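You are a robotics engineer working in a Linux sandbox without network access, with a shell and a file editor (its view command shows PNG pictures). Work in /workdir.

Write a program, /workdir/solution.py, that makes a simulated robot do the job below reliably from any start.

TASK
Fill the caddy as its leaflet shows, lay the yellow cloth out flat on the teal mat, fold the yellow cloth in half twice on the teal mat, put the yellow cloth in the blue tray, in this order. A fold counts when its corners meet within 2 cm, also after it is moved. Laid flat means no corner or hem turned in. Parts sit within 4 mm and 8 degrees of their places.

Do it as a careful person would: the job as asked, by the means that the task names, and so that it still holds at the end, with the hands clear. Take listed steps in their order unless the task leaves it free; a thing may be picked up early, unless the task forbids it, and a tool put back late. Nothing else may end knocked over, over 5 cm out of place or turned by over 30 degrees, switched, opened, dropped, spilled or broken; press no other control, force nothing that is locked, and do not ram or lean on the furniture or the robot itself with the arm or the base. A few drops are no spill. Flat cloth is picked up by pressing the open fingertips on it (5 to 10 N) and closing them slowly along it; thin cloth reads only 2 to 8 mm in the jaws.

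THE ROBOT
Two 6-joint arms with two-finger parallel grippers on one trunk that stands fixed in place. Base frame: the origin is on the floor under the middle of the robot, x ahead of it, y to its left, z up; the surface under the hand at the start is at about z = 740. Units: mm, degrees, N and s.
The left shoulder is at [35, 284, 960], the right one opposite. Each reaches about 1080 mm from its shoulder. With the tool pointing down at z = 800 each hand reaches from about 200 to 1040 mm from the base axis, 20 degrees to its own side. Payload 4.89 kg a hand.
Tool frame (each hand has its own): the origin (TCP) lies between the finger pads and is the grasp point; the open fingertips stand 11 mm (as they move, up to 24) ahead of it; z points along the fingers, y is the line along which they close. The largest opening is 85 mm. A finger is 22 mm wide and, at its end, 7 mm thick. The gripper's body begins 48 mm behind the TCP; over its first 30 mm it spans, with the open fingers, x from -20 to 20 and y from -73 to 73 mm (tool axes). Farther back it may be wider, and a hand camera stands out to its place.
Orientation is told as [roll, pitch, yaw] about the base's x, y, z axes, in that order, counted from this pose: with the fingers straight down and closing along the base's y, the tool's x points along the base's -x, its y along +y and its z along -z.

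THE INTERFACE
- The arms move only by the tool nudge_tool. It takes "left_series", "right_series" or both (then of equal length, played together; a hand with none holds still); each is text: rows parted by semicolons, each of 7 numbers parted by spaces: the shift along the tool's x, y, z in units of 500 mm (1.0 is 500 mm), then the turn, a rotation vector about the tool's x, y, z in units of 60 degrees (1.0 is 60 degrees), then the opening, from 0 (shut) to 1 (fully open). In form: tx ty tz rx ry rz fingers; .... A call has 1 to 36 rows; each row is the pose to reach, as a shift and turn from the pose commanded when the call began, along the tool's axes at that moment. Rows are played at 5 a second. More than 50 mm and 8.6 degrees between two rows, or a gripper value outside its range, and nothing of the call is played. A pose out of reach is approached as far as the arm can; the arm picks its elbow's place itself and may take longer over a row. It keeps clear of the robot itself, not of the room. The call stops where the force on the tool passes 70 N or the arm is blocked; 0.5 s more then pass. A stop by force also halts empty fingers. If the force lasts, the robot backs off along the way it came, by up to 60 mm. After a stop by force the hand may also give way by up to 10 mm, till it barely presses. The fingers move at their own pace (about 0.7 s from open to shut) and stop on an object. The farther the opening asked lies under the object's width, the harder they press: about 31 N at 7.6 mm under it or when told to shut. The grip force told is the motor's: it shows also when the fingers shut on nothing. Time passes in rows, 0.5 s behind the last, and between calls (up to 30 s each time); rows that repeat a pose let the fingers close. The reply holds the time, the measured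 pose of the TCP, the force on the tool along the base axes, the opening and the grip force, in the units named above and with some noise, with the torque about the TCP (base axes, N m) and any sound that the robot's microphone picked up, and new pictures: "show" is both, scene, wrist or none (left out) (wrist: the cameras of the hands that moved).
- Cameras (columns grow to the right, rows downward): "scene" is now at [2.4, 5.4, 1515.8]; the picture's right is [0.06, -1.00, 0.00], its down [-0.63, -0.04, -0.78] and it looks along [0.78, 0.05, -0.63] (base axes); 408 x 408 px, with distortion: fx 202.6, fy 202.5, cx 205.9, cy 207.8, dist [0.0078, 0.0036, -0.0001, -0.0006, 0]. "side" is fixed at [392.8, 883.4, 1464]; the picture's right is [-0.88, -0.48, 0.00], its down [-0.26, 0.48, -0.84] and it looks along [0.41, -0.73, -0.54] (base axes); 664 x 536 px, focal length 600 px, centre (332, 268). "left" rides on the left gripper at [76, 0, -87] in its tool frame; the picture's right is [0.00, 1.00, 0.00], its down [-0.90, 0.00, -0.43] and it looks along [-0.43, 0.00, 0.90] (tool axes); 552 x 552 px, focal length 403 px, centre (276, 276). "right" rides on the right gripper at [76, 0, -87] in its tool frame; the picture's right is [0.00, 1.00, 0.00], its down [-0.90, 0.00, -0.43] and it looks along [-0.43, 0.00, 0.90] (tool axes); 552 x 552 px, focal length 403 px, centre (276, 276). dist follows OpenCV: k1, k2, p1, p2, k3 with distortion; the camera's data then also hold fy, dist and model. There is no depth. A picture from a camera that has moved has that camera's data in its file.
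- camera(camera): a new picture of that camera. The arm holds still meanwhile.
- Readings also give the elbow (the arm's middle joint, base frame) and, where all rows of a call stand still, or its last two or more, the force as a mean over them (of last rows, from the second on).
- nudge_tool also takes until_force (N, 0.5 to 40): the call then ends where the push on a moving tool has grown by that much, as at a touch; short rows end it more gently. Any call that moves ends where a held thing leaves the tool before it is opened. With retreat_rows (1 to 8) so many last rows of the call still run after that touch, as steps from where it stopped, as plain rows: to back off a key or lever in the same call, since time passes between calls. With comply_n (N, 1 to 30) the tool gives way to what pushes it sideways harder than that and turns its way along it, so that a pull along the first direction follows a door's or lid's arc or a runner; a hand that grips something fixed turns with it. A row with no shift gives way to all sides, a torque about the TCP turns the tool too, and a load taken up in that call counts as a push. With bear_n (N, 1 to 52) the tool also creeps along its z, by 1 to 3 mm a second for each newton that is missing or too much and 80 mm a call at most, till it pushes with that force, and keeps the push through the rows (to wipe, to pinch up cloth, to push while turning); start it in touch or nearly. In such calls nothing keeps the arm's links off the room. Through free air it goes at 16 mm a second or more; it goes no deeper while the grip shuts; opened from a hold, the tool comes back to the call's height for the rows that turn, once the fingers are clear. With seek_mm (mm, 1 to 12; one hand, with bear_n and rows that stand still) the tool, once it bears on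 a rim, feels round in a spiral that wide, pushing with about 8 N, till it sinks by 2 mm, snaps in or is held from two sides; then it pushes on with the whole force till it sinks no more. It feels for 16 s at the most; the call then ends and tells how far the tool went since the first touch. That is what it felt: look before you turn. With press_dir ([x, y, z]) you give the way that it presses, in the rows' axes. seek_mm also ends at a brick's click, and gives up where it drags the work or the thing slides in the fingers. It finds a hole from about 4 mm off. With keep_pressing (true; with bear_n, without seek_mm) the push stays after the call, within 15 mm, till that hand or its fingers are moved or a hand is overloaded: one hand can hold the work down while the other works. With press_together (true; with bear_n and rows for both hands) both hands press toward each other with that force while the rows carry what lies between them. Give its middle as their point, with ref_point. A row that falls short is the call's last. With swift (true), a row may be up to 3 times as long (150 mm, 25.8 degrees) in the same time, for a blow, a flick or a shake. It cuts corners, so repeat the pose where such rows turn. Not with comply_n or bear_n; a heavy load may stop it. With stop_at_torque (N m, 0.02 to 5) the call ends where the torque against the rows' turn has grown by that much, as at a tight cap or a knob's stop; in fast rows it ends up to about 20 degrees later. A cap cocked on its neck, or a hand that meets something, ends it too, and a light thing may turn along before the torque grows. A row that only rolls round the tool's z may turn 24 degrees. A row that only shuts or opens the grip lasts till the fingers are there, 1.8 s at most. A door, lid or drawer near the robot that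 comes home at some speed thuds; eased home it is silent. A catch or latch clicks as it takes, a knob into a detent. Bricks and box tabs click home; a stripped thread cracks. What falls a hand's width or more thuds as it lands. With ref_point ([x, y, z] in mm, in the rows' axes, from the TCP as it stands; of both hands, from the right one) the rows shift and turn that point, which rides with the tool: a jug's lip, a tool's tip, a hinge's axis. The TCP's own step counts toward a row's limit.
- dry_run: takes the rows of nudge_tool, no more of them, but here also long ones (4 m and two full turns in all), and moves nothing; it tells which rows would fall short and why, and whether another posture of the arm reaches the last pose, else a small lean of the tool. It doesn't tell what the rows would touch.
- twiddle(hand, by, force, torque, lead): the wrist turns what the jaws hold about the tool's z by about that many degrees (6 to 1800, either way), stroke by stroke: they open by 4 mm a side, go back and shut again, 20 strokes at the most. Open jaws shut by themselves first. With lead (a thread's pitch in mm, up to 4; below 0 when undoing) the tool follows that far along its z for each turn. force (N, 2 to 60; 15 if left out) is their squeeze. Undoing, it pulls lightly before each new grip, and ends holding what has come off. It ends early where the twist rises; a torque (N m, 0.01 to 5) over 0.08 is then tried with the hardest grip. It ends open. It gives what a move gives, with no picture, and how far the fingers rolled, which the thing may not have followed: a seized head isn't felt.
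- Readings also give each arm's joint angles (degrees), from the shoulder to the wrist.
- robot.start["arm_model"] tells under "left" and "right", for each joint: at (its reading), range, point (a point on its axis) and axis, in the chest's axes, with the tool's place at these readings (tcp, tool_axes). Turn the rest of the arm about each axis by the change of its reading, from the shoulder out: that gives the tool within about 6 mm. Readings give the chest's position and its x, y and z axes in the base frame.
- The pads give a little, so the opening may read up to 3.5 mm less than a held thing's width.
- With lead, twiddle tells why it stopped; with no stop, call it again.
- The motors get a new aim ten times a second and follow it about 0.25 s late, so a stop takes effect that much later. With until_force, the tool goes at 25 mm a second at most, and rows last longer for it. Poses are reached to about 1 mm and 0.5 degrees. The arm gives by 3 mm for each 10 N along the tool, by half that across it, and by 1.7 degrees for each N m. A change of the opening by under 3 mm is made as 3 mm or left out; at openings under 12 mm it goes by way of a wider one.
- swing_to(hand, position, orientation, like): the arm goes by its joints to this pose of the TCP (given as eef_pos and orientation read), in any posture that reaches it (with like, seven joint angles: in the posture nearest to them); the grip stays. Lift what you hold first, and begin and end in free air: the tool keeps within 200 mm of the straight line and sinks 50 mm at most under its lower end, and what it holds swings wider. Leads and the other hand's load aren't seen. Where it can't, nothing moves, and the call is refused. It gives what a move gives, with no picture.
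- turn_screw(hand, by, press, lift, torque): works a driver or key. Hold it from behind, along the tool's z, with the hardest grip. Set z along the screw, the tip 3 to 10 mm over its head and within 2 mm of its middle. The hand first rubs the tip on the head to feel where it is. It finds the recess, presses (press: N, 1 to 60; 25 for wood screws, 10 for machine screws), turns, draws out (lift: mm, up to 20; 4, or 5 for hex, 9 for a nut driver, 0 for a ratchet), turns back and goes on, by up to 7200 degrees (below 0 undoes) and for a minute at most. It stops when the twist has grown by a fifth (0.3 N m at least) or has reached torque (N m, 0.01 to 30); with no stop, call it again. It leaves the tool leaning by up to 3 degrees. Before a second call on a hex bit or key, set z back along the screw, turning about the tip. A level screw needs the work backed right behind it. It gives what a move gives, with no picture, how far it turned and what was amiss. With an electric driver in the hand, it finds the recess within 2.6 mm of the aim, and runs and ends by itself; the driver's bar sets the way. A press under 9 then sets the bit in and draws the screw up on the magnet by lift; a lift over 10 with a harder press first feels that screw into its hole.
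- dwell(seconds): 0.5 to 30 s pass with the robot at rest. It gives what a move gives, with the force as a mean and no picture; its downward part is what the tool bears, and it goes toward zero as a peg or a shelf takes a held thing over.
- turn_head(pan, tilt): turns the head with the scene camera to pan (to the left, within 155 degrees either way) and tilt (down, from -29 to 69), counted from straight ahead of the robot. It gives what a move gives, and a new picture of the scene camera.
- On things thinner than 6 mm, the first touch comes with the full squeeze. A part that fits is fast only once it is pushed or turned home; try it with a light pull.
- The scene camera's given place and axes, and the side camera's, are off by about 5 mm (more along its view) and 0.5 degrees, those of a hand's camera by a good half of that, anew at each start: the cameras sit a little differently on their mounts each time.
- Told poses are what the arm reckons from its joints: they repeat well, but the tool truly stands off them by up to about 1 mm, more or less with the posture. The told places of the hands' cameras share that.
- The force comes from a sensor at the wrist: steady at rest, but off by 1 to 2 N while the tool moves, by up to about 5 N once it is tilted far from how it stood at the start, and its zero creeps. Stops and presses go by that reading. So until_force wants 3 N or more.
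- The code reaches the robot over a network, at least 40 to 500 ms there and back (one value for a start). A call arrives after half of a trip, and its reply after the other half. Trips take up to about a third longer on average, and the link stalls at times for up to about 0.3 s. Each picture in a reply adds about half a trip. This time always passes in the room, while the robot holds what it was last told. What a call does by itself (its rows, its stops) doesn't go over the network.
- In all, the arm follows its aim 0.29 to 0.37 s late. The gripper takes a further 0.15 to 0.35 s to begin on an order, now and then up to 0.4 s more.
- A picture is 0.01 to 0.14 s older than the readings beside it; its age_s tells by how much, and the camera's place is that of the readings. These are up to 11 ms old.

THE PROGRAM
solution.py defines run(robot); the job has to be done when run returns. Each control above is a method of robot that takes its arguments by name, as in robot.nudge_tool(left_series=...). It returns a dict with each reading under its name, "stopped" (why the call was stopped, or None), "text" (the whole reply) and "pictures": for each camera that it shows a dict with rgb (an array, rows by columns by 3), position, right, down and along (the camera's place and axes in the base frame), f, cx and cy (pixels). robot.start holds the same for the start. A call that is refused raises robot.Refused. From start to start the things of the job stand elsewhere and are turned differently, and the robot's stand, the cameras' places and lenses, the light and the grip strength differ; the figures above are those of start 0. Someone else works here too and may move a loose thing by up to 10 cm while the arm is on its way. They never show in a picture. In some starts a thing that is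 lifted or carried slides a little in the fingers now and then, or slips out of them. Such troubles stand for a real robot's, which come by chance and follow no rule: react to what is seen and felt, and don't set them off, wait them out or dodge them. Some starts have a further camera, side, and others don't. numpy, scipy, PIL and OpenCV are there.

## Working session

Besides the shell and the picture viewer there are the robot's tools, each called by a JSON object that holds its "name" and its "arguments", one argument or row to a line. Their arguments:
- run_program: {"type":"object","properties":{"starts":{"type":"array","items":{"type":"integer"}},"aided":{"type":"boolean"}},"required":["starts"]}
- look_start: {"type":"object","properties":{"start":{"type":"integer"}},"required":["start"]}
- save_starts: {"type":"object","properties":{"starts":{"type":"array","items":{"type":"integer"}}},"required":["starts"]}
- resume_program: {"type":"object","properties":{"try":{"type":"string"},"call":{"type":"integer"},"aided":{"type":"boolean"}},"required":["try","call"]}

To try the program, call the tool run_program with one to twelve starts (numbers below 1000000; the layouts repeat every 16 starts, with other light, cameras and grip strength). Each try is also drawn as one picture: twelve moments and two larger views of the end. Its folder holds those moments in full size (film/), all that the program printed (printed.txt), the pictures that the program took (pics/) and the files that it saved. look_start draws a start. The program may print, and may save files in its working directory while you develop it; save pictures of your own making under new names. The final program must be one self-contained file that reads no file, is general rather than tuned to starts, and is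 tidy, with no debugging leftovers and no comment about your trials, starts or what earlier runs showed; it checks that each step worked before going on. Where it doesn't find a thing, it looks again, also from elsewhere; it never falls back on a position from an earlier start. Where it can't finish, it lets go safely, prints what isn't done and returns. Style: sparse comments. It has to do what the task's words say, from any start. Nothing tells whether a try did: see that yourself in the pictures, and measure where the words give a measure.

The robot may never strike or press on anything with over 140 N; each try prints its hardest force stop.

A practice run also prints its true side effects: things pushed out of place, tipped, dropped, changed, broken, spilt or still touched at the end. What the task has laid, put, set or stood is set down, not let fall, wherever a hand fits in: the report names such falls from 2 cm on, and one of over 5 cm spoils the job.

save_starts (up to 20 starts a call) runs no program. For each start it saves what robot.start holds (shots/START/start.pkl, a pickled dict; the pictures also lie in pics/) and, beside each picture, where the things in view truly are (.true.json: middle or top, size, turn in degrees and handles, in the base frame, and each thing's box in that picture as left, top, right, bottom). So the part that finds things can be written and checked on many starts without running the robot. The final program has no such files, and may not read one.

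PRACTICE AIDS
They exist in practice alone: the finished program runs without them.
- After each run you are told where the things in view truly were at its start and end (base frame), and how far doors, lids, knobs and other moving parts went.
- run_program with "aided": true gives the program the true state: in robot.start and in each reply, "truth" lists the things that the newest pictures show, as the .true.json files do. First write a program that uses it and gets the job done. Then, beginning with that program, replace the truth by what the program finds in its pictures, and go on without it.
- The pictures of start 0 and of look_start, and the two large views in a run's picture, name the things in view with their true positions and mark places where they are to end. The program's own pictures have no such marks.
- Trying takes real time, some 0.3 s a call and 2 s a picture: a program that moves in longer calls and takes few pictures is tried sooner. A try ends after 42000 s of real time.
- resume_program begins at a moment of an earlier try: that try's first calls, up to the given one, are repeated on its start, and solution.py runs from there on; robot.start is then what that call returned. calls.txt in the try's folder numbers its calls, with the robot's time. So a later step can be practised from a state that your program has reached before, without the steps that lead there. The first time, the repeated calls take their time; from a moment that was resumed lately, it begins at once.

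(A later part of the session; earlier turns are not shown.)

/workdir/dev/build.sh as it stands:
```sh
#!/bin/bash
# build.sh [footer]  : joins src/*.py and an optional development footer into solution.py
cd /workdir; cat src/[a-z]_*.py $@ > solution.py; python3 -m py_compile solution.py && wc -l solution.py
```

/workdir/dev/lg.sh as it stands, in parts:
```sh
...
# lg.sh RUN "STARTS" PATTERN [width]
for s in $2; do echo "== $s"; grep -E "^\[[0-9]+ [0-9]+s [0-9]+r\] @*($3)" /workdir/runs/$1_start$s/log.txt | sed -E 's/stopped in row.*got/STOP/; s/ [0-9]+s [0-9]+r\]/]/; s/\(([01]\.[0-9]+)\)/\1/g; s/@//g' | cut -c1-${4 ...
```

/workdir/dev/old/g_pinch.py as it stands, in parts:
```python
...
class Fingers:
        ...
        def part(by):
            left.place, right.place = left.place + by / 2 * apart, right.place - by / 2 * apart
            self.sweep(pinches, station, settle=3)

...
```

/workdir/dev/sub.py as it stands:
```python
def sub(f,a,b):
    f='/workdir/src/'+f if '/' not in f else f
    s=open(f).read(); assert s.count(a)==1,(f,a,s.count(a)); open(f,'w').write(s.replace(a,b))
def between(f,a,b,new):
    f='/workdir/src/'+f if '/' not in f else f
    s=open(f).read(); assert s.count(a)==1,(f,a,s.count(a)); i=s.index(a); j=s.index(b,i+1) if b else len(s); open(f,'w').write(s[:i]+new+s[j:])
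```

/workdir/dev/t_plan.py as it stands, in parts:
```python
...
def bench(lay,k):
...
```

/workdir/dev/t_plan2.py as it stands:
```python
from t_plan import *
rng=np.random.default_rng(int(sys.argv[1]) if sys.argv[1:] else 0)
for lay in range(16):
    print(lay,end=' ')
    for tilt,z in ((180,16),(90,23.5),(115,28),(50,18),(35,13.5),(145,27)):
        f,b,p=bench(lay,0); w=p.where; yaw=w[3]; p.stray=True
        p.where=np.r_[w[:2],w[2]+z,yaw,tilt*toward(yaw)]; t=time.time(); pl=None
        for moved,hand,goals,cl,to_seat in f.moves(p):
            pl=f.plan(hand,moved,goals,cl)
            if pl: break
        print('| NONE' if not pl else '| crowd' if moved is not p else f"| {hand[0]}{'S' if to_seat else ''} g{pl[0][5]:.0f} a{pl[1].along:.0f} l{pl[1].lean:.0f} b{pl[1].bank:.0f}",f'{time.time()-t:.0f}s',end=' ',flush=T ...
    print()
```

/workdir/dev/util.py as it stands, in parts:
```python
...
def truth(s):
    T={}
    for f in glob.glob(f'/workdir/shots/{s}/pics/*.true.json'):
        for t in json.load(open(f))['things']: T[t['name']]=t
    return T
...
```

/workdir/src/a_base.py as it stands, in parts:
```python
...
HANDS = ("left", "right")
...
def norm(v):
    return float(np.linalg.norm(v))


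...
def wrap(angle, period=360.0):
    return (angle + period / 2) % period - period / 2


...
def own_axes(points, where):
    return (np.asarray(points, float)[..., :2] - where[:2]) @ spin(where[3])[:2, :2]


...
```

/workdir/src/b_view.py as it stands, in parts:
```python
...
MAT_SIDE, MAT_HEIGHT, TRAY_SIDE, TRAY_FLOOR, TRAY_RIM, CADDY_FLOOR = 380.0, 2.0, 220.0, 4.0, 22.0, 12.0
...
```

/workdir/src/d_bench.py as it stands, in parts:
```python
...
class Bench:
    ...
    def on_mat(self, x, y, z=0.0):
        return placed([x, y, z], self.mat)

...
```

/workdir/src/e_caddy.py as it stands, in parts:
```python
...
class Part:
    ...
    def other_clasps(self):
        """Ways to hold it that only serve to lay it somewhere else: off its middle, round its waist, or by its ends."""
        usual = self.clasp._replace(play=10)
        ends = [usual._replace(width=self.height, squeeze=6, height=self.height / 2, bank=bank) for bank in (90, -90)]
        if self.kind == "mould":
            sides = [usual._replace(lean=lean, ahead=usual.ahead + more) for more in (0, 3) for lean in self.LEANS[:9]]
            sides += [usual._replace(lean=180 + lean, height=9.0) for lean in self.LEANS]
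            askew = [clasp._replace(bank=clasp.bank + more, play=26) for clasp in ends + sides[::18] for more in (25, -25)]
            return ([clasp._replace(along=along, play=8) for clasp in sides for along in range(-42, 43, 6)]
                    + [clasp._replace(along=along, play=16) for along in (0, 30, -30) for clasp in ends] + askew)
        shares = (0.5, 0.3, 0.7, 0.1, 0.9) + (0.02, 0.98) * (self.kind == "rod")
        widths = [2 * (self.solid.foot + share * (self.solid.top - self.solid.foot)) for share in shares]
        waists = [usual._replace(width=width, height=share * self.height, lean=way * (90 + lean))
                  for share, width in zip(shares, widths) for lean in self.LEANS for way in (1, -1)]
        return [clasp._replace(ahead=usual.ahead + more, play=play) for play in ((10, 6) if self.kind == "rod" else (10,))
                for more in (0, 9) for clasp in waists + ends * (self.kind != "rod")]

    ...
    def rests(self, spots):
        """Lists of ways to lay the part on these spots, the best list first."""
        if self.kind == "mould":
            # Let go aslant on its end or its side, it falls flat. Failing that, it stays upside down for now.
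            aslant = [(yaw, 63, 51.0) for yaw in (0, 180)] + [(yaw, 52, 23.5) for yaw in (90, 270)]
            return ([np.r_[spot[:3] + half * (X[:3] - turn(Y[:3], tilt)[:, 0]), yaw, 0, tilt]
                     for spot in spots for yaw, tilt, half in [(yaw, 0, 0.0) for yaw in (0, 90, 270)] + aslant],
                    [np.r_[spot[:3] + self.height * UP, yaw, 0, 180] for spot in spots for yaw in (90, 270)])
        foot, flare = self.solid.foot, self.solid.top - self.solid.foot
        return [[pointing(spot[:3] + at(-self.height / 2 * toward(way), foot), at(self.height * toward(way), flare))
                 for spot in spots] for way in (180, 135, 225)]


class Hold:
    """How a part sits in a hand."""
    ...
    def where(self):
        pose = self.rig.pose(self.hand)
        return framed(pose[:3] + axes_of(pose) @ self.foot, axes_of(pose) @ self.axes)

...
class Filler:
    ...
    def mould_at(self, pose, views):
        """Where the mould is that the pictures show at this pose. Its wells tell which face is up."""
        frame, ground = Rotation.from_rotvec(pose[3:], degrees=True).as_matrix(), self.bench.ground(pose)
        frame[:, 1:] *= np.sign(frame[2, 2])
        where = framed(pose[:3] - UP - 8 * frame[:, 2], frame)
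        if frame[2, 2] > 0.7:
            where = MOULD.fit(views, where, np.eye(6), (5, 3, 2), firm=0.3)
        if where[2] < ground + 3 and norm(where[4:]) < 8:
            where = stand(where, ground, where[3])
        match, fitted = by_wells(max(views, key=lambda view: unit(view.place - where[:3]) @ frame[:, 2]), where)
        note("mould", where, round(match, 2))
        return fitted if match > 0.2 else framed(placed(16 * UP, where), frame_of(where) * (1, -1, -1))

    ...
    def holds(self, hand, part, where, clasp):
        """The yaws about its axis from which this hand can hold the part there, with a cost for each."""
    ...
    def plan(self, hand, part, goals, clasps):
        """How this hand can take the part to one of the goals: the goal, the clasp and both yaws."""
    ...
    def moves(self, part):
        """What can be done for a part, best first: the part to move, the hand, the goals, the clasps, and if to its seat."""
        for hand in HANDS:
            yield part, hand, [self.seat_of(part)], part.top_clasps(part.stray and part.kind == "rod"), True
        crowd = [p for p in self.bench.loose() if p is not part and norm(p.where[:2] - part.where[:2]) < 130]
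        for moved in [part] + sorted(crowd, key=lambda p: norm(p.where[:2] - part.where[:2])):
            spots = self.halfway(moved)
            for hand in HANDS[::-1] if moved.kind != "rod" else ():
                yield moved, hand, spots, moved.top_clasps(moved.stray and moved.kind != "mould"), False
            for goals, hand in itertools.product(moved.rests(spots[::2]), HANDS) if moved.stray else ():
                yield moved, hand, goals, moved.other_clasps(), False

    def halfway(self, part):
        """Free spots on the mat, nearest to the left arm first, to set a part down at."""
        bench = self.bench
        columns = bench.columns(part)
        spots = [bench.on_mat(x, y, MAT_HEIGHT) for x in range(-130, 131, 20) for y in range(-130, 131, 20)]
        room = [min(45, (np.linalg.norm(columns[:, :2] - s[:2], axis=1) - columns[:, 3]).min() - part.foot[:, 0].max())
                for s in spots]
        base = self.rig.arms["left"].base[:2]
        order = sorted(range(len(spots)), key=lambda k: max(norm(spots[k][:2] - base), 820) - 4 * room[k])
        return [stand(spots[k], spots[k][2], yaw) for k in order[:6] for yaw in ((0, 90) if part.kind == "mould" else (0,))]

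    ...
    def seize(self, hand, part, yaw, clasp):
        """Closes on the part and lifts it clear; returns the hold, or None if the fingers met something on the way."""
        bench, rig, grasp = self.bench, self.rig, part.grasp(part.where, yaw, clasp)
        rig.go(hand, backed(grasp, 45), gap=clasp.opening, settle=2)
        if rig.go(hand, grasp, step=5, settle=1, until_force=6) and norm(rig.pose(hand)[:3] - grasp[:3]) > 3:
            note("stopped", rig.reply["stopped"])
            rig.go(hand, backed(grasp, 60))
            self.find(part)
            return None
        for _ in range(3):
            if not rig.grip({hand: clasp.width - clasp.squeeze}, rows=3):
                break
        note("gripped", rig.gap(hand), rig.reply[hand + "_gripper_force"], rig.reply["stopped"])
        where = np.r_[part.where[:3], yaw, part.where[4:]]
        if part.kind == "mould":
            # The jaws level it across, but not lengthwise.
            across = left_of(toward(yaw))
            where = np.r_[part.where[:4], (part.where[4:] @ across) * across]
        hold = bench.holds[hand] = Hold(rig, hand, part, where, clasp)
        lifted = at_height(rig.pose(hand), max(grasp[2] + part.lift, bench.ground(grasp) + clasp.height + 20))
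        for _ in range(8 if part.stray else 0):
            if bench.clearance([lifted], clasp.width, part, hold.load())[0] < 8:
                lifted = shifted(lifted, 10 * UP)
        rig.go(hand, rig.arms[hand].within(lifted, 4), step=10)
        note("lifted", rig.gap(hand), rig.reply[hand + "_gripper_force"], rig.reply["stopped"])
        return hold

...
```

{"name": "run_program", "arguments": {
  "starts": [0,2,3,10],
  "aided": true
}}

```text
start 0: the program ran to its end; ended at 338 s after 142 calls; force stops 0; side effects: pour mould is still touched; picture: runs/076_start0/film.png
truly, at the start (base frame, mm): pouring caddy middle [871.0, 415.0, 762.0], turned 125.0 degrees; three-well mould middle [823.0, -18.0, 750.0], turned 68.0 degrees; pink silicone cup middle [654.0, -118.0, 773.0], turned -98.0 degrees; pink mica pot middle [838.0, 134.0, 762.0], turned 105.0 degrees; pink stirring rod middle [633.0, 283.0, 800.0], turned 4.0 degrees; white silicone cup middle [962.0, 85.0, 773.0], turned 92.0 degrees; white mica pot middle [765.0, 91.0, 762.0], turned -23.0 degrees; white stirring rod middle [629.0, 339.0, 800.0], turned 4.0 degrees; yellow cloth middle [979.0, -329.0, 760.0], its own corners [[910.0, -360.0, 743.0], [994.0, -433.0, 750.0], [1000.0, -312.0, 784.0], [946.0, -191.0, 741.0]], 27% lying open; teal mat top [820.0, 0.0, 742.0], turned -90.0 degrees; pour tray top [730.0, -335.0, 744.0], turned -90.0 degrees; rod block middle [631.0, 311.0, 757.0], turned -86.0 degrees; blue tray middle [730.0, -335.0, 751.0], turned -90.0 degrees
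truly, at the end (base frame, mm): pouring caddy middle [871.0, 415.0, 762.0], turned 125.0 degrees; three-well mould middle [834.0, -5.0, 765.0], turned 64.0 degrees; pink silicone cup middle [654.0, -118.0, 773.0], turned -98.0 degrees; pink mica pot middle [838.0, 134.0, 762.0], turned 105.0 degrees; pink stirring rod middle [633.0, 283.0, 800.0], turned 4.0 degrees; white silicone cup middle [962.0, 85.0, 773.0], turned 92.0 degrees; white mica pot middle [765.0, 91.0, 762.0], turned -23.0 degrees; white stirring rod middle [629.0, 339.0, 800.0], turned 4.0 degrees; yellow cloth middle [979.0, -329.0, 760.0], its own corners [[910.0, -360.0, 743.0], [994.0, -433.0, 750.0], [1000.0, -312.0, 784.0], [946.0, -191.0, 741.0]], 27% lying open; teal mat top [820.0, 0.0, 742.0], turned -90.0 degrees; pour tray top [730.0, -335.0, 744.0], turned -90.0 degrees; blue tray middle [730.0, -335.0, 751.0], turned -90.0 degrees; rod block middle [631.0, 311.0, 757.0], turned -86.0 degrees; caddy leaflet middle [1154.0, 305.0, 873.0], turned -89.0 degrees
.gap(hand)), hold and hold.part, hold and hold.load())
  File "solution.py", line 832, in route
    raise Trouble(f"no free way for the {hand} hand")
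<run_path>.Trouble: no free way for the left hand

start 2: the program ran to its end; ended at 1433 s after 606 calls; force stops 0; side effects: pour mould on the floor; picture: runs/076_start2/film.png
truly, at the start (base frame, mm): pouring caddy middle [872.0, 392.0, 762.0], turned -68.0 degrees; three-well mould middle [881.0, 78.0, 750.0], turned -19.0 degrees; pink silicone cup middle [729.0, 196.0, 773.0], turned -57.0 degrees; pink mica pot middle [854.0, -30.0, 762.0], turned -94.0 degrees; pink stirring rod middle [669.0, 284.0, 800.0], turned -21.0 degrees; white silicone cup middle [700.0, -109.0, 773.0], turned -5.0 degrees; white mica pot middle [870.0, 175.0, 762.0], turned -87.0 degrees; white stirring rod middle [689.0, 337.0, 800.0], turned -21.0 degrees; yellow cloth middle [958.0, -337.0, 766.0], its own corners [[901.0, -353.0, 746.0], [967.0, -440.0, 749.0], [917.0, -349.0, 783.0], [956.0, -204.0, 741.0]], 22% lying open; teal mat top [820.0, 0.0, 742.0], turned -90.0 degrees; pour tray top [730.0, -335.0, 744.0], turned -90.0 degrees; rod block middle [679.0, 311.0, 757.0], turned -111.0 degrees; blue tray middle [730.0, -335.0, 751.0], turned -90.0 degrees
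truly, at the end (base frame, mm): pouring caddy middle [872.0, 392.0, 762.0], turned -68.0 degrees; three-well mould middle [1164.0, 1283.0, 8.0], turned 106.0 degrees; pink silicone cup middle [729.0, 196.0, 773.0], turned -57.0 degrees; pink mica pot middle [854.0, -30.0, 762.0], turned -94.0 degrees; pink stirring rod middle [669.0, 284.0, 800.0], turned -21.0 degrees; white silicone cup middle [700.0, -109.0, 773.0], turned -5.0 degrees; white mica pot middle [870.0, 175.0, 762.0], turned -87.0 degrees; white stirring rod middle [689.0, 337.0, 800.0], turned -21.0 degrees; yellow cloth middle [958.0, -337.0, 766.0], its own corners [[901.0, -353.0, 746.0], [967.0, -440.0, 749.0], [917.0, -349.0, 783.0], [956.0, -204.0, 741.0]], 22% lying open; teal mat top [820.0, 0.0, 742.0], turned -90.0 degrees; pour tray top [730.0, -335.0, 744.0], turned -90.0 degrees; blue tray middle [730.0, -335.0, 751.0], turned -90.0 degrees; caddy leaflet middle [1135.0, 338.0, 873.0], turned -88.0 degrees
 ~~~~~~~~~~~~^^^^^^^^^^^^^^^^^^^^^^^^^^^^^^
  File "solution.py", line 886, in search
    raise Trouble(f"the {name} is nowhere to be seen")
<run_path>.Trouble: the purple mould is nowhere to be seen

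start 3: the program ran to its end; ended at 358 s after 149 calls; force stops 2, the hardest at 86 N; side effects: pour mould is still touched; picture: runs/076_start3/film.png
truly, at the start (base frame, mm): pouring caddy middle [857.0, 603.0, 762.0], turned 168.0 degrees; three-well mould middle [876.0, 88.0, 750.0], turned -162.0 degrees; pink silicone cup middle [886.0, 303.0, 773.0], turned 136.0 degrees; pink mica pot middle [726.0, 116.0, 762.0], turned -56.0 degrees; pink stirring rod middle [634.0, 433.0, 800.0], turned -1.0 degrees; white silicone cup middle [675.0, 349.0, 773.0], turned -83.0 degrees; white mica pot middle [735.0, 225.0, 762.0], turned 131.0 degrees; white stirring rod middle [635.0, 489.0, 800.0], turned -1.0 degrees; yellow cloth middle [959.0, -214.0, 761.0], its own corners [[880.0, -217.0, 741.0], [910.0, -323.0, 752.0], [971.0, -279.0, 795.0], [999.0, -83.0, 741.0]], 30% lying open; teal mat top [820.0, 150.0, 742.0], turned -90.0 degrees; pour tray top [730.0, -185.0, 744.0], turned -90.0 degrees; rod block middle [634.0, 461.0, 757.0], turned -91.0 degrees; blue tray middle [730.0, -185.0, 751.0], turned -90.0 degrees
truly, at the end (base frame, mm): pouring caddy middle [857.0, 603.0, 762.0], turned 168.0 degrees; three-well mould middle [849.0, 119.0, 774.0], turned -94.0 degrees; pink silicone cup middle [894.0, 321.0, 773.0], turned 138.0 degrees; pink mica pot middle [723.0, 93.0, 762.0], turned -57.0 degrees; pink stirring rod middle [634.0, 433.0, 800.0], turned -1.0 degrees; white silicone cup middle [675.0, 349.0, 773.0], turned -83.0 degrees; white mica pot middle [720.0, 243.0, 762.0], turned 111.0 degrees; white stirring rod middle [635.0, 489.0, 800.0], turned -1.0 degrees; yellow cloth middle [959.0, -214.0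, 761.0], its own corners [[880.0, -217.0, 741.0], [910.0, -323.0, 752.0], [971.0, -279.0, 795.0], [999.0, -83.0, 741.0]], 30% lying open; teal mat top [820.0, 150.0, 742.0], turned -90.0 degrees; pour tray top [730.0, -185.0, 744.0], turned -90.0 degrees; blue tray middle [730.0, -185.0, 751.0], turned -90.0 degrees; rod block middle [634.0, 461.0, 757.0], turned -91.0 degrees; caddy leaflet middle [1152.0, 428.0, 873.0], turned -94.0 degrees
.gap(hand)), hold and hold.part, hold and hold.load())
  File "solution.py", line 832, in route
    raise Trouble(f"no free way for the {hand} hand")
<run_path>.Trouble: no free way for the left hand

start 10: the program ran to its end; ended at 1229 s after 506 calls; force stops 0; side effects: none; picture: runs/076_start10/film.png
truly, at the start (base frame, mm): pouring caddy middle [911.0, 379.0, 762.0], turned -98.0 degrees; three-well mould middle [624.0, -85.0, 750.0], turned -128.0 degrees; pink silicone cup middle [897.0, -70.0, 773.0], turned -158.0 degrees; pink mica pot middle [830.0, 149.0, 762.0], turned 12.0 degrees; pink stirring rod middle [684.0, 283.0, 800.0], turned 15.0 degrees; white silicone cup middle [740.0, -137.0, 773.0], turned -103.0 degrees; white mica pot middle [758.0, -47.0, 762.0], turned -63.0 degrees; white stirring rod middle [669.0, 338.0, 800.0], turned 15.0 degrees; yellow cloth middle [938.0, -380.0, 765.0], its own corners [[866.0, -401.0, 742.0], [942.0, -492.0, 746.0], [889.0, -453.0, 769.0], [926.0, -274.0, 741.0]], 21% lying open; teal mat top [820.0, 0.0, 742.0], turned -90.0 degrees; pour tray top [730.0, -335.0, 744.0], turned -90.0 degrees; rod block middle [676.0, 311.0, 757.0], turned -75.0 degrees; blue tray middle [730.0, -335.0, 751.0], turned -90.0 degrees
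truly, at the end (base frame, mm): pouring caddy middle [911.0, 379.0, 762.0], turned -98.0 degrees; three-well mould middle [624.0, -85.0, 750.0], turned -128.0 degrees; pink silicone cup middle [897.0, -70.0, 773.0], turned -158.0 degrees; pink mica pot middle [830.0, 149.0, 762.0], turned 12.0 degrees; pink stirring rod middle [684.0, 283.0, 800.0], turned 15.0 degrees; white silicone cup middle [740.0, -137.0, 773.0], turned -103.0 degrees; white mica pot middle [758.0, -47.0, 762.0], turned -63.0 degrees; white stirring rod middle [669.0, 338.0, 800.0], turned 15.0 degrees; yellow cloth middle [938.0, -380.0, 765.0], its own corners [[866.0, -401.0, 742.0], [942.0, -492.0, 746.0], [889.0, -453.0, 769.0], [926.0, -274.0, 741.0]], 21% lying open; teal mat top [820.0, 0.0, 742.0], turned -90.0 degrees; pour tray top [730.0, -335.0, 744.0], turned -90.0 degrees; rod block middle [676.0, 311.0, 757.0], turned -75.0 degrees; blue tray middle [730.0, -335.0, 751.0], turned -90.0 degrees
```

```bash
cd /workdir; for s in 0 2 3 10; do echo == $s; grep -E "bring|gripped|carried|down|LOST|DROPPED|truth|mould \[|stopped|line .* in " runs/076_start$s/log.txt | sed -E 's/ [0-9]+s [0-9]+r\]/]/; s/purple mould //; s/ \| *$//; s/\.0\b//g; s/  File "solution.py", //' | cut -c1-130 | head -$([ $s = 10 ] && echo 8 || echo 34); done
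```

```text
== 0
[27] bring left False (46, 5, 9, 17, 42, 133, 0, 8) 292 360 [824.5 -18.2 757.8 112.1 0 -180 ]
[31] gripped 41.1 0.6 None
[32] LOST [829.7 -20.3 782.5 112 -62.6 -25.5]
[49] mould [823.1 -18.2 741.8 66.9 0 0 ] 0.65
[49] truth [824, -19, 750], 0, 67) off [0.6 0.1 -0.2] tilt 0 67
[49] bring left False (46, 5, 9, 17, 42, 133, 0, 8) 293 360 [824.6 -18.9 757.8 112.9 0 -180 ]
[53] gripped 42.2 1.4 None
[54] LOST [830.5 -21.5 783.4 112.9 -64.5 -27.4]
[71] mould [825.7 -15.7 741.8 66.1 0 0 ] 0.63
[71] truth [826, -16, 750], 0, 66) off [0.6 -0 -0.2] tilt 0 66
[71] bring left False (46, 5, 9, 17, 42, 133, 0, 8) 294 360 [826.6 -16 757.8 113.7 0 -180 ]
[75] gripped 42.2 1.1 None
[76] LOST [832.2 -18.8 784 113.7 -66.3 -29.2]
[93] mould [828.5 -11.8 741.8 66 0 0 ] 0.64
[93] truth [829, -12, 750], 0, 66) off [0.2 0.1 -0.2] tilt 0 66
[93] bring left False (46, 5, 9, 17, 42, 133, 0, 8) 294 360 [829.2 -11.9 757.8 114.2 0 -180 ]
[97] gripped 41.5 1.9 None
[98] LOST [835.4 -14.6 782.9 114.3 -67.2 -30.4]
[115] mould [829.8 -10.5 741.8 64.7 0 0 ] 0.62
[115] truth [830, -11, 750], 0, 65) off [0.8 0.4 -0.2] tilt 0 65
[115] bring left False (46, 5, 9, 17, 42, 133, 0, 8) 295 360 [830.8 -10.6 757.8 115.2 0 -180 ]
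[119] gripped 41.5 2 None
[120] LOST [836.7 -13.8 784 115.2 -69.3 -32.6]
[137] mould [831.4 -7.7 741.8 64.4 0 0 ] 0.61
[137] truth [832, -8, 750], 0, 64) off [0.6 -0.2 -0.2] tilt 0 64
[137] bring left False (46, 5, 9, 17, 42, 133, 0, 8) 296 360 [832.6 -8.2 757.8 115.6 0 -180 ]
[141] gripped 42.2 2 None
 File "solution.py", line 2433, in run
 if not part.seated: f.bring(part)
 File "solution.py", line 1346, in bring
 File "solution.py", line 1428, in put
 File "solution.py", line 2408, in _slip
 File "solution.py", line 1412, in carry
 File "solution.py", line 838, in travel
== 2
[42] bring right False (46, 5, 9, 17, -30, 227, 0, 8) 19 180 [881.1 79.5 758.6 -161.2 0 -180 ]
[47] gripped 44.8 13.3 None
[51] carried 43.1 7.1
[53] down [-0.1 -0.8 1.2] [2 -4.5 -0.3]
[72] mould [692.1 66.8 742.6 40.5 0 0 ] 0.03
[72] truth [692, 66, 750], 180, 41) off [0.1 0.8 0.6] tilt 180 139
[72] bring left False (46, 5, 9, 17, -42, 133, 0, 8) 139 0 [692.1 66.8 758.6 139.5 0 -180 ]
[77] gripped 42.3 2.5 None
[79] stopped stopped in row 3 (left hand): the held thing left the tool; the commanded pose is now the measured one
[79] LOST [696 62.5 848.5 139.4 -89.1 -103.8]
[96] mould [685.2 62.6 742.6 40.1 0 0 ] 0.03
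[96] truth [685, 62, 750], 180, 40) off [0.2 0.6 0.6] tilt 180 140
[96] bring left False (46, 5, 9, 17, -42, 133, 0, 8) 140 0 [685.2 62.6 758.6 139.9 0 -180 ]
[101] gripped 42.3 2.6 None
[103] stopped stopped in row 3 (left hand): the held thing left the tool; the commanded pose is now the measured one
[103] LOST [689.3 57.7 843.1 140 -88.7 -105.3]
[120] mould [673.9 53.9 742.6 39.9 0 0 ] 0.07
[120] truth [685, 62, 750], 180, 40) off [-11.1 -8.1 0.6] tilt 180 140
[120] bring left False (46, 5, 9, 17, -42, 133, 0, 8) 140 0 [673.9 53.9 758.6 140.1 0 -180 ]
[125] gripped 42 3 None
[127] stopped stopped in row 3 (left hand): the held thing left the tool; the commanded pose is now the measured one
[127] LOST [677.5 48.8 848 140.1 -88.6 -105.9]
[144] mould [663.4 47.2 742.6 39.1 0 0 ] 0.1
[144] truth [663, 46, 750], 180, 39) off [0.4 1.2 0.6] tilt 180 141
[144] bring left False (46, 5, 9, 17, -42, 133, 0, 8) 141 0 [663.4 47.2 758.6 140.9 0 -180 ]
[149] gripped 42 2.4 None
[150] lifted 42 3.1 stopped in row 4 (left hand): the held thing left the tool; the commanded pose is now the measured one
[152] LOST [737.2 70.7 811.6 -0.3 0.4 63.3]
[169] mould [653.1 42.6 744.7 37.1 8.2 5.5] 0.09
[169] truth [653, 41, 750], 180, 37) off [0.9 0.5 2.6] tilt 170 31
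[169] bring left False (46, 5, 9, 17, 42, 133, 0, 8) 211 360 [654.6 40.3 760.4 30.8 -141 -95.1]
[173] gripped 40.9 0 None
[174] LOST [655.3 39.2 786 30.8 4.9 -8.1]
[191] mould [653.1 42.7 744.8 37.1 8.5 5.8] 0.08
== 3
[61] bring left False (46, 5, 9, 17, 0, 180, 0, 8) -18 90 [875.7 88.1 757.8 -18 0 -180 ]
[65] gripped 45.5 22.9 None
[68] carried 45.5 22.8
[70] down [-0 0.6 6 ] [0.1 0.1 -1 ]
[87] mould [850.6 117.9 741.8 -53.9 0 0 ] 0.72
[87] truth [851, 117, 750], 0, 126) off [-0.2 1.4 -0.2] tilt 0 126
[87] bring left False (46, 5, 9, 17, 0, 180, 0, 8) 54 90 [850.8 118.4 757.8 54.2 0 -180 ]
[92] gripped 45.5 20.7 None
[95] stopped stopped in row 13 (left hand): the force on the tool passed its limit at 70 N (the readings are from after the stop);
[97] carried 45.5 19.1
[99] down [2.4 7.4 32.9] [0.9 -0.3 3 ]
[117] mould [866.4 101.5 741.8 -2 0 0 ] 0.73
[117] truth [866, 101, 750], 0, -2) off [0.1 0.6 -0.2] tilt 0 -2
[117] bring left False (46, 5, 9, 17, 0, 180, 0, 8) 2 450 [866.1 101.6 757.8 -178.1 0 -180 ]
[121] gripped 45.5 22.9 None
[124] carried 45.5 23.2
[126] down [-0.2 0.4 0.3] [0.1 0.3 0.1]
[143] mould [850 119.7 741.8 85.9 0 0 ] 0.72
[143] truth [850, 119, 750], 0, -94) off [-1.2 0.8 -0.2] tilt 0 -94
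[143] bring left False (46, 5, 9, 17, 0, 180, 0, 8) 94 450 [848.8 119.8 757.8 -85.8 0 -180 ]
[148] gripped 45.5 21.1 None
 File "solution.py", line 2433, in run
 if not part.seated: f.bring(part)
 File "solution.py", line 1346, in bring
 File "solution.py", line 1428, in put
 File "solution.py", line 2408, in _slip
 File "solution.py", line 1412, in carry
 File "solution.py", line 838, in travel
 File "solution.py", line 832, in route
== 10
[27] bring left False (46, 5, 9, 17, 42, 133, 0, 8) 127 360 [623.8 -84.4 758.8 -53.3 0 -180 ]
[31] gripped 41.6 0.1 None
[32] LOST [630.4 -89.3 784.5 -53.3 -86.2 -64.3]
[49] mould [625.2 -84.5 742.8 51.6 0 0 ] 0.56
[49] truth [624, -85, 750], 2, -128) off [0.6 0 0.8] tilt 0 -128
[49] bring left False (46, 5, 9, 17, 42, 133, 0, 8) 128 360 [624.6 -85 758.8 -51.8 0 -180 ]
[53] stopped None
[70] mould [625.3 -84.3 742.8 51.6 0 0 ] 0.56
```

```bash
cd /workdir; grep -E "bring|gripped|carried|down|LOST|DROPPED|truth|stopped" runs/076_start2/log.txt | sed -E 's/ [0-9]+s [0-9]+r\]/]/; s/purple mould //; s/ \| *$//; s/\.0\b//g' | cut -c1-120 | tail -22; python3 - <<'E'
import json
for l in open('/workdir/runs/076_start3/truth.jsonl'):
    r=json.loads(l)
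    if 92<=r['n']<=99 or r['n']>=148 or (r['stopped'] and 'limit' in r['stopped']): print(r['n'],r['name'],r.get('left_eef_pos'),r.get('left_orientation'),r.get('left_wrist_force'),(r['stopped'] or '')[:60],[s[:150] for s in r['say'][:2]] if r['stopped'] else '')
E
```

```text
[379] gripped 40.9 0.1 None
[380] LOST [616.4 10.4 784.8 -2.4 -2.5 -60.5]
[397] truth [612, 16, 749], 178, 39) off [0.3 0 2.9] tilt 174 -10
[397] bring left False (46, 5, 9, 17, 42, 133, 0, 8) 170 360 [612.6 15.2 759.8 -10.1 -168.1 -43 ]
[401] gripped 40.9 0.1 None
[402] LOST [616.5 9.9 784.7 -10.2 -12.6 -70.9]
[419] truth [612, 16, 749], 178, 39) off [0.4 1 -0.4] tilt 180 141
[419] bring left False (46, 5, 9, 17, -42, 133, 0, 8) 141 0 [612.4 17 756.6 141.2 0 -180 ]
[426] gripped 42.3 3.9 None
[427] lifted 40.9 0.1 stopped in row 4 (left hand): the held thing left the tool; the commanded pose is now the measured
[427] LOST [615.4 13.2 782.7 141.2 -87.9 -109.2]
[444] truth [610, 14, 749], 178, 39) off [0.3 0.8 2.6] tilt 174 -12
[444] bring left False (46, 5, 9, 17, 42, 133, 0, 8) 168 360 [610.5 14 759.6 -12.1 -169.5 -39.6]
[448] gripped 41.2 0.2 None
[449] LOST [614.7 8.3 785.7 -12.1 -15.6 -72.7]
[466] truth [610, 14, 749], 178, 39) off [0.2 1.6 -0.4] tilt 180 141
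[466] bring left False (46, 5, 9, 17, -42, 133, 0, 8) 141 0 [610.2 15.6 756.6 141.5 0 -180 ]
[471] gripped 42.3 3.6 None
[473] stopped stopped in row 4 (left hand): the held thing left the tool; the commanded pose is now the measured one
[473] LOST [613.7 10.9 842 141.4 -87.9 -110.1]
 if not part.seated: f.bring(part)
 File "solution.py", line 1346, in bring
92 nudge_tool [851.2, 118.9, 766.7] [0.5, 0.2, -54.4] [-0.7, 0.6, 1.3]  
93 nudge_tool [851.1, 118.9, 791.0] [0.5, 0.1, -54.4] [0.1, 0.1, -1.1]  
94 nudge_tool [729.5, 171.0, 782.0] [51.3, 12.3, 102.5] [1.0, 1.2, -2.5]  
95 nudge_tool [815.6, 144.1, 782.8] [67.4, 16.3, 157.5] [-0.7, -0.9, 2.9] stopped in row 13 (left hand): the force on the tool passed  ['stops so far: 1, the hardest at 70 N', 'stopped in row 13 (left hand): the force on the tool passed its limit at 70 N (the readings are from after the stop); the commanded pose is now the me']
96 nudge_tool [854.2, 136.9, 786.0] [72.1, 17.8, 175.3] [-8.8, 8.4, 22.9]  
97 camera None None None  
98 nudge_tool [854.8, 137.3, 785.2] [71.2, 18.4, 174.3] [0.5, 0.5, 7.4] stopped in row 4 (left hand): the force on the tool passed i ['stops so far: 2, the hardest at 86 N', 'stopped in row 4 (left hand): the force on the tool passed its limit at 86 N (the readings are from after the stop); the commanded pose is now the mea']
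99 nudge_tool [855.1, 137.6, 785.5] [71.6, 18.3, 174.6] [0.9, -0.3, 3.0] stopped in row 1 (left hand): the force on the tool changed  ['stops so far: 2, the hardest at 86 N', "stopped in row 1 (left hand): the force on the tool changed by as much as was asked; the commanded pose now lies on the row's line, as far along as th"]
148 nudge_tool [848.6, 119.7, 766.4] [-0.3, 0.1, -94.2] [0.1, -0.8, 0.8]  
149 nudge_tool [848.8, 119.8, 790.8] [-0.4, 0.1, -94.2] [0.2, 0.0, -0.9]  
```

```bash
cd /workdir/dev; python3 - <<'E'
from sub import *
F='e_caddy.py'
between(F,'''        where = np.r_[part.where[:3], yaw, part.where[4:]]
''','''        hold = bench.holds[hand] = Hold(''','''        where = part.where if part.kind == "mould" else np.r_[part.where[:3], yaw, part.where[4:]]
''')
between(F,'''            sides = [usual._replace(lean=lean, ahead=usual.ahead + more)''','''        shares = (0.5''','''            under = usual._replace(lean=180, height=9.0)
            sides = [usual._replace(lean=lean, ahead=usual.ahead + more) for more in (0, 3) for lean in self.LEANS[:9]]
            sides += [under._replace(lean=180 + lean) for lean in self.LEANS]
            # It narrows toward its ends.
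            return ([clasp._replace(along=along, width=usual.width - (along / 26) ** 4, play=8) for clasp in sides
                     for along in range(-42, 43, 6) if abs(along) <= 30 or abs(wrap(clasp.lean, 180)) < 35]
                    + [clasp._replace(along=along, play=16) for along in (0, 30, -30) for clasp in ends]
                    + [clasp._replace(bank=clasp.bank + more, play=26) for clasp in ends + [usual, under] for more in (25, -25)])
''')
sub(F,'for spot in spots for yaw in (90, 270)])','for spot in spots for yaw in (55, 125, 235, 305)])')
sub(F,'aslant = [(yaw, 63, 51.0)','aslant = [(yaw, 67, 51.0)')
sub(F,'if where[2] < ground + 3 and norm(where[4:]) < 8:','if where[2] < ground + 4 and norm(where[4:]) < 11:')
sub(F,'''        spots = [bench.on_mat(x, y, MAT_HEIGHT) for x in range(-130, 131, 20) for y in range(-130, 131, 20)]
''','''        farthest = -90 if part.kind == "mould" and norm(part.where[4:]) > 135 else 130
        spots = [bench.on_mat(x, y, MAT_HEIGHT) for x in range(-130, farthest + 1, 20) for y in range(-130, 131, 20)]
''')
sub('./t_plan2.py','''        print('| NONE' if''','''        if pl and moved is p and pl[0][5]==180:
            for _ in range(3):
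                p.where=pl[0]; print('>',end='')
                for moved,hand,goals,cl,to_seat in f.moves(p):
                    pl=f.plan(hand,moved,goals,cl)
                    if pl: break
                if not pl or pl[0][5]!=180: break
        print('| NONE' if''')
sub('./t_plan2.py','(35,13.5),(145,27)):','(35,13.5),(145,27))[:int(sys.argv[1])]:')
E
timeout 500 python3 t_plan2.py 1 | paste - - - -
```

```text
0 | l g67 a30 l133 b0 2s 	1 | r g67 a-30 l133 b0 3s 	2 | r g67 a-30 l133 b0 4s 	3 | l g67 a24 l133 b0 3s 
4 | l g67 a30 l137 b0 2s 	5 >>>| l g180 a0 l180 b0 26s 	6 | l g67 a-30 l133 b0 2s 	7 | l g67 a-12 l227 b0 2s 
8 | l g67 a30 l133 b0 3s 	9 >| l g67 a30 l133 b0 7s 	10 | l g67 a30 l133 b0 3s 	11 >| l g67 a30 l133 b0 7s 
12 >>>| l g180 a0 l180 b0 22s 	13 | l g67 a-30 l133 b0 3s 	14 | l g67 a-30 l137 b0 3s 	15 | l g67 a30 l137 b0 3s 
```

```bash
cd /workdir/dev; cat > t_x.py <<'E'
from t_plan import *
for lay in (5,12):
    f,b,p=bench(lay,0); w=p.where; p.stray=True; p.where=np.r_[w[:2],758,w[3],0,180]
    print([own_axes(q.where,b.mat) for q in b.parts])
    for _ in range(2):
        sp=f.halfway(p); G,U=p.rests(sp[::2]); print([own_axes(s,b.mat) for s in sp[::2]])
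        for h in HANDS:
            C=[c for c in p.other_clasps() if c.lean in(133,137,227)and c.along in(30,-30)]
            print(h,[len(f.holds(h,p,p.where,c)) for c in C],[sum(len(f.holds(h,p,g,c)) for g in G) for c in C])
        pl=f.plan('left',p,U,p.other_clasps()); p.where=pl[0]; print(own_axes(p.where,b.mat),p.where)
E
python3 t_x.py | sed 's/array//g'
```

```text
[([-65.,  60.]), ([-115.,  136.]), ([149.,  68.]), ([ -21., -157.]), ([-113.,  -43.]), ([-160.,  306.]), ([-168.,  250.])]
[([-90.,  50.]), ([-130.,   50.]), ([-110.,   50.]), ([-130., -130.]), ([-110., -130.]), ([-90.,  70.])]
left [1, 1, 1, 1, 1, 1] [2, 2, 6, 6, 6, 6]
right [1, 1, 1, 1, 1, 1] [4, 4, 6, 6, 6, 6]
[-130.   50.] [690. 150. 758.  55.   0. 180.]
[([-90.,  50.]), ([-130.,   50.]), ([-110.,   50.]), ([-130., -130.]), ([-110., -130.]), ([-90.,  70.])]
left [1, 0, 1, 0, 1, 0] [2, 2, 6, 6, 6, 6]
right [1, 0, 1, 0, 1, 0] [4, 4, 6, 6, 6, 6]
[-130.   50.] [690. 150. 758.  55.   0. 180.]
[([44., 56.]), ([-56.,  19.]), ([ -63., -136.]), ([-182.,   -7.]), ([-65., 135.]), ([-142.,  307.]), ([-145.,  251.])]
[([-130.,   70.]), ([-130.,  -90.]), ([-110.,  -70.]), ([-90., -50.]), ([-110.,  -50.]), ([-130.,  -70.])]
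left [0, 1, 0, 1, 0, 1] [0, 0, 5, 5, 5, 5]
right [0, 0, 0, 0, 0, 0] [5, 5, 5, 5, 5, 5]
[-130.  -90.] [690. 110. 758. 235.   0. 180.]
[([-130.,   70.]), ([-130.,  -90.]), ([-110.,  -70.]), ([-90., -50.]), ([-110.,  -50.]), ([-130.,  -70.])]
left [0, 0, 1, 0, 1, 0] [0, 0, 5, 5, 5, 5]
right [0, 0, 1, 0, 1, 0] [5, 5, 5, 5, 5, 5]
[-130.  -90.] [690. 110. 758. 235.   0. 180.]
```

```bash
cd /workdir/dev; python3 - <<'E'
from sub import *
F='e_caddy.py'
sub(F,'for yaw in (55, 125, 235, 305)])','for yaw in range(0, 360, 30)])')
sub(F,'''                yield moved, hand, goals, moved.other_clasps(), False

''','''                yield moved, hand, [goal for goal in goals if self.can_right(moved, goal)], moved.other_clasps(), False

    def can_right(self, part, where):
        """A mould that is upside down needs room for a hand that leans in over one of its ends."""
        steep = part.clasp._replace(lean=133, height=9.0)
        return norm(where[4:]) < 135 or any(yaw in self.holds(hand, part, where, steep._replace(along=along))
                                            for hand in HANDS for yaw, along in ((0, -30), (180, 30)))

''')
E
timeout 500 python3 t_plan2.py 1 | paste - - - -; cd ..; dev/build.sh dev/f_common.py dev/f_mould.py
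```

```text
0 | l g67 a30 l133 b0 3s 	1 | r g67 a-30 l133 b0 3s 	2 | r g67 a-30 l133 b0 4s 	3 | l g67 a24 l133 b0 3s 
4 | l g67 a30 l137 b0 2s 	5 >| l g67 a-30 l133 b0 10s 	6 | l g67 a-30 l133 b0 2s 	7 | l g67 a-12 l227 b0 2s 
8 | l g67 a30 l133 b0 3s 	9 >| r g67 a12 l223 b0 10s 	10 | l g67 a30 l133 b0 3s 	11 >| l g67 a-12 l223 b0 9s 
12 >| l g67 a30 l133 b0 5s 	13 | l g67 a-30 l133 b0 3s 	14 | l g67 a-30 l137 b0 3s 	15 | l g67 a30 l137 b0 2s 
2442 solution.py
```

{"name": "run_program", "arguments": {
  "starts": [0,2,5,9],
  "aided": true
}}

```text
start 0: the program ran to its end; ended at 1295 s after 568 calls; force stops 0; side effects: none; picture: runs/077_start0/film.png
truly, at the start (base frame, mm): pouring caddy middle [871.0, 415.0, 762.0], turned 125.0 degrees; three-well mould middle [823.0, -18.0, 750.0], turned 68.0 degrees; pink silicone cup middle [654.0, -118.0, 773.0], turned -98.0 degrees; pink mica pot middle [838.0, 134.0, 762.0], turned 105.0 degrees; pink stirring rod middle [633.0, 283.0, 800.0], turned 4.0 degrees; white silicone cup middle [962.0, 85.0, 773.0], turned 92.0 degrees; white mica pot middle [765.0, 91.0, 762.0], turned -23.0 degrees; white stirring rod middle [629.0, 339.0, 800.0], turned 4.0 degrees; yellow cloth middle [979.0, -329.0, 760.0], its own corners [[910.0, -360.0, 743.0], [994.0, -433.0, 750.0], [1000.0, -312.0, 784.0], [946.0, -191.0, 741.0]], 27% lying open; teal mat top [820.0, 0.0, 742.0], turned -90.0 degrees; pour tray top [730.0, -335.0, 744.0], turned -90.0 degrees; rod block middle [631.0, 311.0, 757.0], turned -86.0 degrees; blue tray middle [730.0, -335.0, 751.0], turned -90.0 degrees
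truly, at the end (base frame, mm): pouring caddy middle [871.0, 415.0, 762.0], turned 125.0 degrees; three-well mould middle [831.0, 99.0, 767.0], turned 159.0 degrees; pink silicone cup middle [654.0, -118.0, 773.0], turned -98.0 degrees; pink mica pot middle [841.0, 134.0, 762.0], turned 106.0 degrees; pink stirring rod middle [633.0, 283.0, 800.0], turned 4.0 degrees; white silicone cup middle [962.0, 85.0, 773.0], turned 92.0 degrees; white mica pot middle [691.0, 157.0, 762.0], turned -20.0 degrees; white stirring rod middle [629.0, 339.0, 800.0], turned 4.0 degrees; yellow cloth middle [979.0, -329.0, 760.0], its own corners [[910.0, -360.0, 743.0], [994.0, -433.0, 750.0], [1000.0, -312.0, 784.0], [946.0, -191.0, 741.0]], 27% lying open; teal mat top [820.0, 0.0, 742.0], turned -90.0 degrees; pour tray top [730.0, -335.0, 744.0], turned -90.0 degrees; rod block middle [631.0, 311.0, 757.0], turned -86.0 degrees; blue tray middle [730.0, -335.0, 751.0], turned -90.0 degrees

start 2: the program ran to its end; ended at 1119 s after 537 calls; force stops 0; side effects: none; picture: runs/077_start2/film.png
truly, at the start (base frame, mm): pouring caddy middle [872.0, 392.0, 762.0], turned -68.0 degrees; three-well mould middle [881.0, 78.0, 750.0], turned -19.0 degrees; pink silicone cup middle [729.0, 196.0, 773.0], turned -57.0 degrees; pink mica pot middle [854.0, -30.0, 762.0], turned -94.0 degrees; pink stirring rod middle [669.0, 284.0, 800.0], turned -21.0 degrees; white silicone cup middle [700.0, -109.0, 773.0], turned -5.0 degrees; white mica pot middle [870.0, 175.0, 762.0], turned -87.0 degrees; white stirring rod middle [689.0, 337.0, 800.0], turned -21.0 degrees; yellow cloth middle [958.0, -337.0, 766.0], its own corners [[901.0, -353.0, 746.0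], [967.0, -440.0, 749.0], [917.0, -349.0, 783.0], [956.0, -204.0, 741.0]], 22% lying open; teal mat top [820.0, 0.0, 742.0], turned -90.0 degrees; pour tray top [730.0, -335.0, 744.0], turned -90.0 degrees; rod block middle [679.0, 311.0, 757.0], turned -111.0 degrees; blue tray middle [730.0, -335.0, 751.0], turned -90.0 degrees
truly, at the end (base frame, mm): pouring caddy middle [872.0, 392.0, 762.0], turned -68.0 degrees; three-well mould middle [862.0, 184.0, 750.0], turned 4.0 degrees; pink silicone cup middle [690.0, 90.0, 773.0], turned -112.0 degrees; pink mica pot middle [854.0, -30.0, 762.0], turned -94.0 degrees; pink stirring rod middle [691.0, 279.0, 800.0], turned -16.0 degrees; white silicone cup middle [700.0, -109.0, 773.0], turned -5.0 degrees; white mica pot middle [876.0, 135.0, 762.0], turned -92.0 degrees; white stirring rod middle [704.0, 334.0, 800.0], turned -16.0 degrees; yellow cloth middle [958.0, -337.0, 766.0], its own corners [[901.0, -353.0, 746.0], [967.0, -440.0, 749.0], [917.0, -349.0, 783.0], [956.0, -204.0, 741.0]], 22% lying open; teal mat top [820.0, 0.0, 742.0], turned -90.0 degrees; pour tray top [730.0, -335.0, 744.0], turned -90.0 degrees; rod block middle [697.0, 307.0, 757.0], turned -105.0 degrees; blue tray middle [730.0, -335.0, 751.0], turned -90.0 degrees

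start 5: the program ran to its end; ended at 963 s after 424 calls; force stops 0; side effects: none; picture: runs/077_start5/film.png
truly, at the start (base frame, mm): pouring caddy middle [894.0, 521.0, 762.0], turned 104.0 degrees; three-well mould middle [755.0, 160.0, 750.0], turned -10.0 degrees; pink silicone cup middle [707.0, 57.0, 773.0], turned -32.0 degrees; pink mica pot middle [969.0, 168.0, 762.0], turned 134.0 degrees; pink stirring rod middle [652.0, 350.0, 800.0], turned -8.0 degrees; white silicone cup middle [799.0, -57.0, 773.0], turned -155.0 degrees; white mica pot middle [705.0, 236.0, 762.0], turned 54.0 degrees; white stirring rod middle [660.0, 406.0, 800.0], turned -8.0 degrees; yellow cloth middle [975.0, -199.0, 758.0], its own corners [[913.0, -185.0, 741.0], [937.0, -309.0, 741.0], [969.0, -299.0, 741.0], [1067.0, -85.0, 741.0]], 31% lying open; teal mat top [820.0, 100.0, 742.0], turned -90.0 degrees; pour tray top [730.0, -235.0, 744.0], turned -90.0 degrees; rod block middle [656.0, 378.0, 757.0], turned -98.0 degrees; blue tray middle [730.0, -235.0, 751.0], turned -90.0 degrees
truly, at the end (base frame, mm): pouring caddy middle [894.0, 521.0, 762.0], turned 104.0 degrees; three-well mould middle [941.0, 533.0, 760.0], turned 104.0 degrees; pink silicone cup middle [707.0, 57.0, 773.0], turned -32.0 degrees; pink mica pot middle [969.0, 168.0, 762.0], turned 134.0 degrees; pink stirring rod middle [651.0, 351.0, 800.0], turned -9.0 degrees; white silicone cup middle [799.0, -57.0, 773.0], turned -155.0 degrees; white mica pot middle [700.0, 329.0, 760.0], turned 48.0 degrees; white stirring rod middle [660.0, 406.0, 800.0], turned -9.0 degrees; yellow cloth middle [975.0, -199.0, 758.0], its own corners [[913.0, -185.0, 741.0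], [937.0, -309.0, 741.0], [969.0, -299.0, 741.0], [1067.0, -85.0, 741.0]], 31% lying open; teal mat top [820.0, 100.0, 742.0], turned -90.0 degrees; pour tray top [730.0, -235.0, 744.0], turned -90.0 degrees; rod block middle [656.0, 378.0, 757.0], turned -99.0 degrees; blue tray middle [730.0, -235.0, 751.0], turned -90.0 degrees

start 9: the program ran to its end; ended at 1146 s after 456 calls; force stops 0; side effects: none; picture: runs/077_start9/film.png
truly, at the start (base frame, mm): pouring caddy middle [871.0, 410.0, 762.0], turned 151.0 degrees; three-well mould middle [885.0, -43.0, 750.0], turned -154.0 degrees; pink silicone cup middle [823.0, 49.0, 773.0], turned -89.0 degrees; pink mica pot middle [836.0, 208.0, 762.0], turned -71.0 degrees; pink stirring rod middle [677.0, 318.0, 800.0], turned 17.0 degrees; white silicone cup middle [763.0, -40.0, 773.0], turned -80.0 degrees; white mica pot middle [896.0, 91.0, 762.0], turned 126.0 degrees; white stirring rod middle [661.0, 372.0, 800.0], turned 17.0 degrees; yellow cloth middle [960.0, -227.0, 759.0], its own corners [[908.0, -252.0, 744.0], [992.0, -316.0, 742.0], [963.0, -274.0, 775.0], [976.0, -96.0, 741.0]], 27% lying open; teal mat top [820.0, 100.0, 742.0], turned -90.0 degrees; pour tray top [730.0, -235.0, 744.0], turned -90.0 degrees; rod block middle [669.0, 345.0, 757.0], turned -73.0 degrees; blue tray middle [730.0, -235.0, 751.0], turned -90.0 degrees
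truly, at the end (base frame, mm): pouring caddy middle [871.0, 410.0, 762.0], turned 151.0 degrees; three-well mould middle [893.0, 451.0, 760.0], turned 152.0 degrees; pink silicone cup middle [823.0, 49.0, 773.0], turned -89.0 degrees; pink mica pot middle [836.0, 219.0, 762.0], turned -77.0 degrees; pink stirring rod middle [677.0, 318.0, 800.0], turned 17.0 degrees; white silicone cup middle [763.0, -40.0, 773.0], turned -80.0 degrees; white mica pot middle [902.0, 80.0, 762.0], turned 119.0 degrees; white stirring rod middle [661.0, 372.0, 800.0], turned 17.0 degrees; yellow cloth middle [960.0, -227.0, 759.0], its own corners [[908.0, -252.0, 744.0], [992.0, -316.0, 742.0], [963.0, -274.0, 775.0], [976.0, -96.0, 741.0]], 27% lying open; teal mat top [820.0, 100.0, 742.0], turned -90.0 degrees; pour tray top [730.0, -235.0, 744.0], turned -90.0 degrees; rod block middle [669.0, 345.0, 757.0], turned -73.0 degrees; blue tray middle [730.0, -235.0, 751.0], turned -90.0 degrees
```

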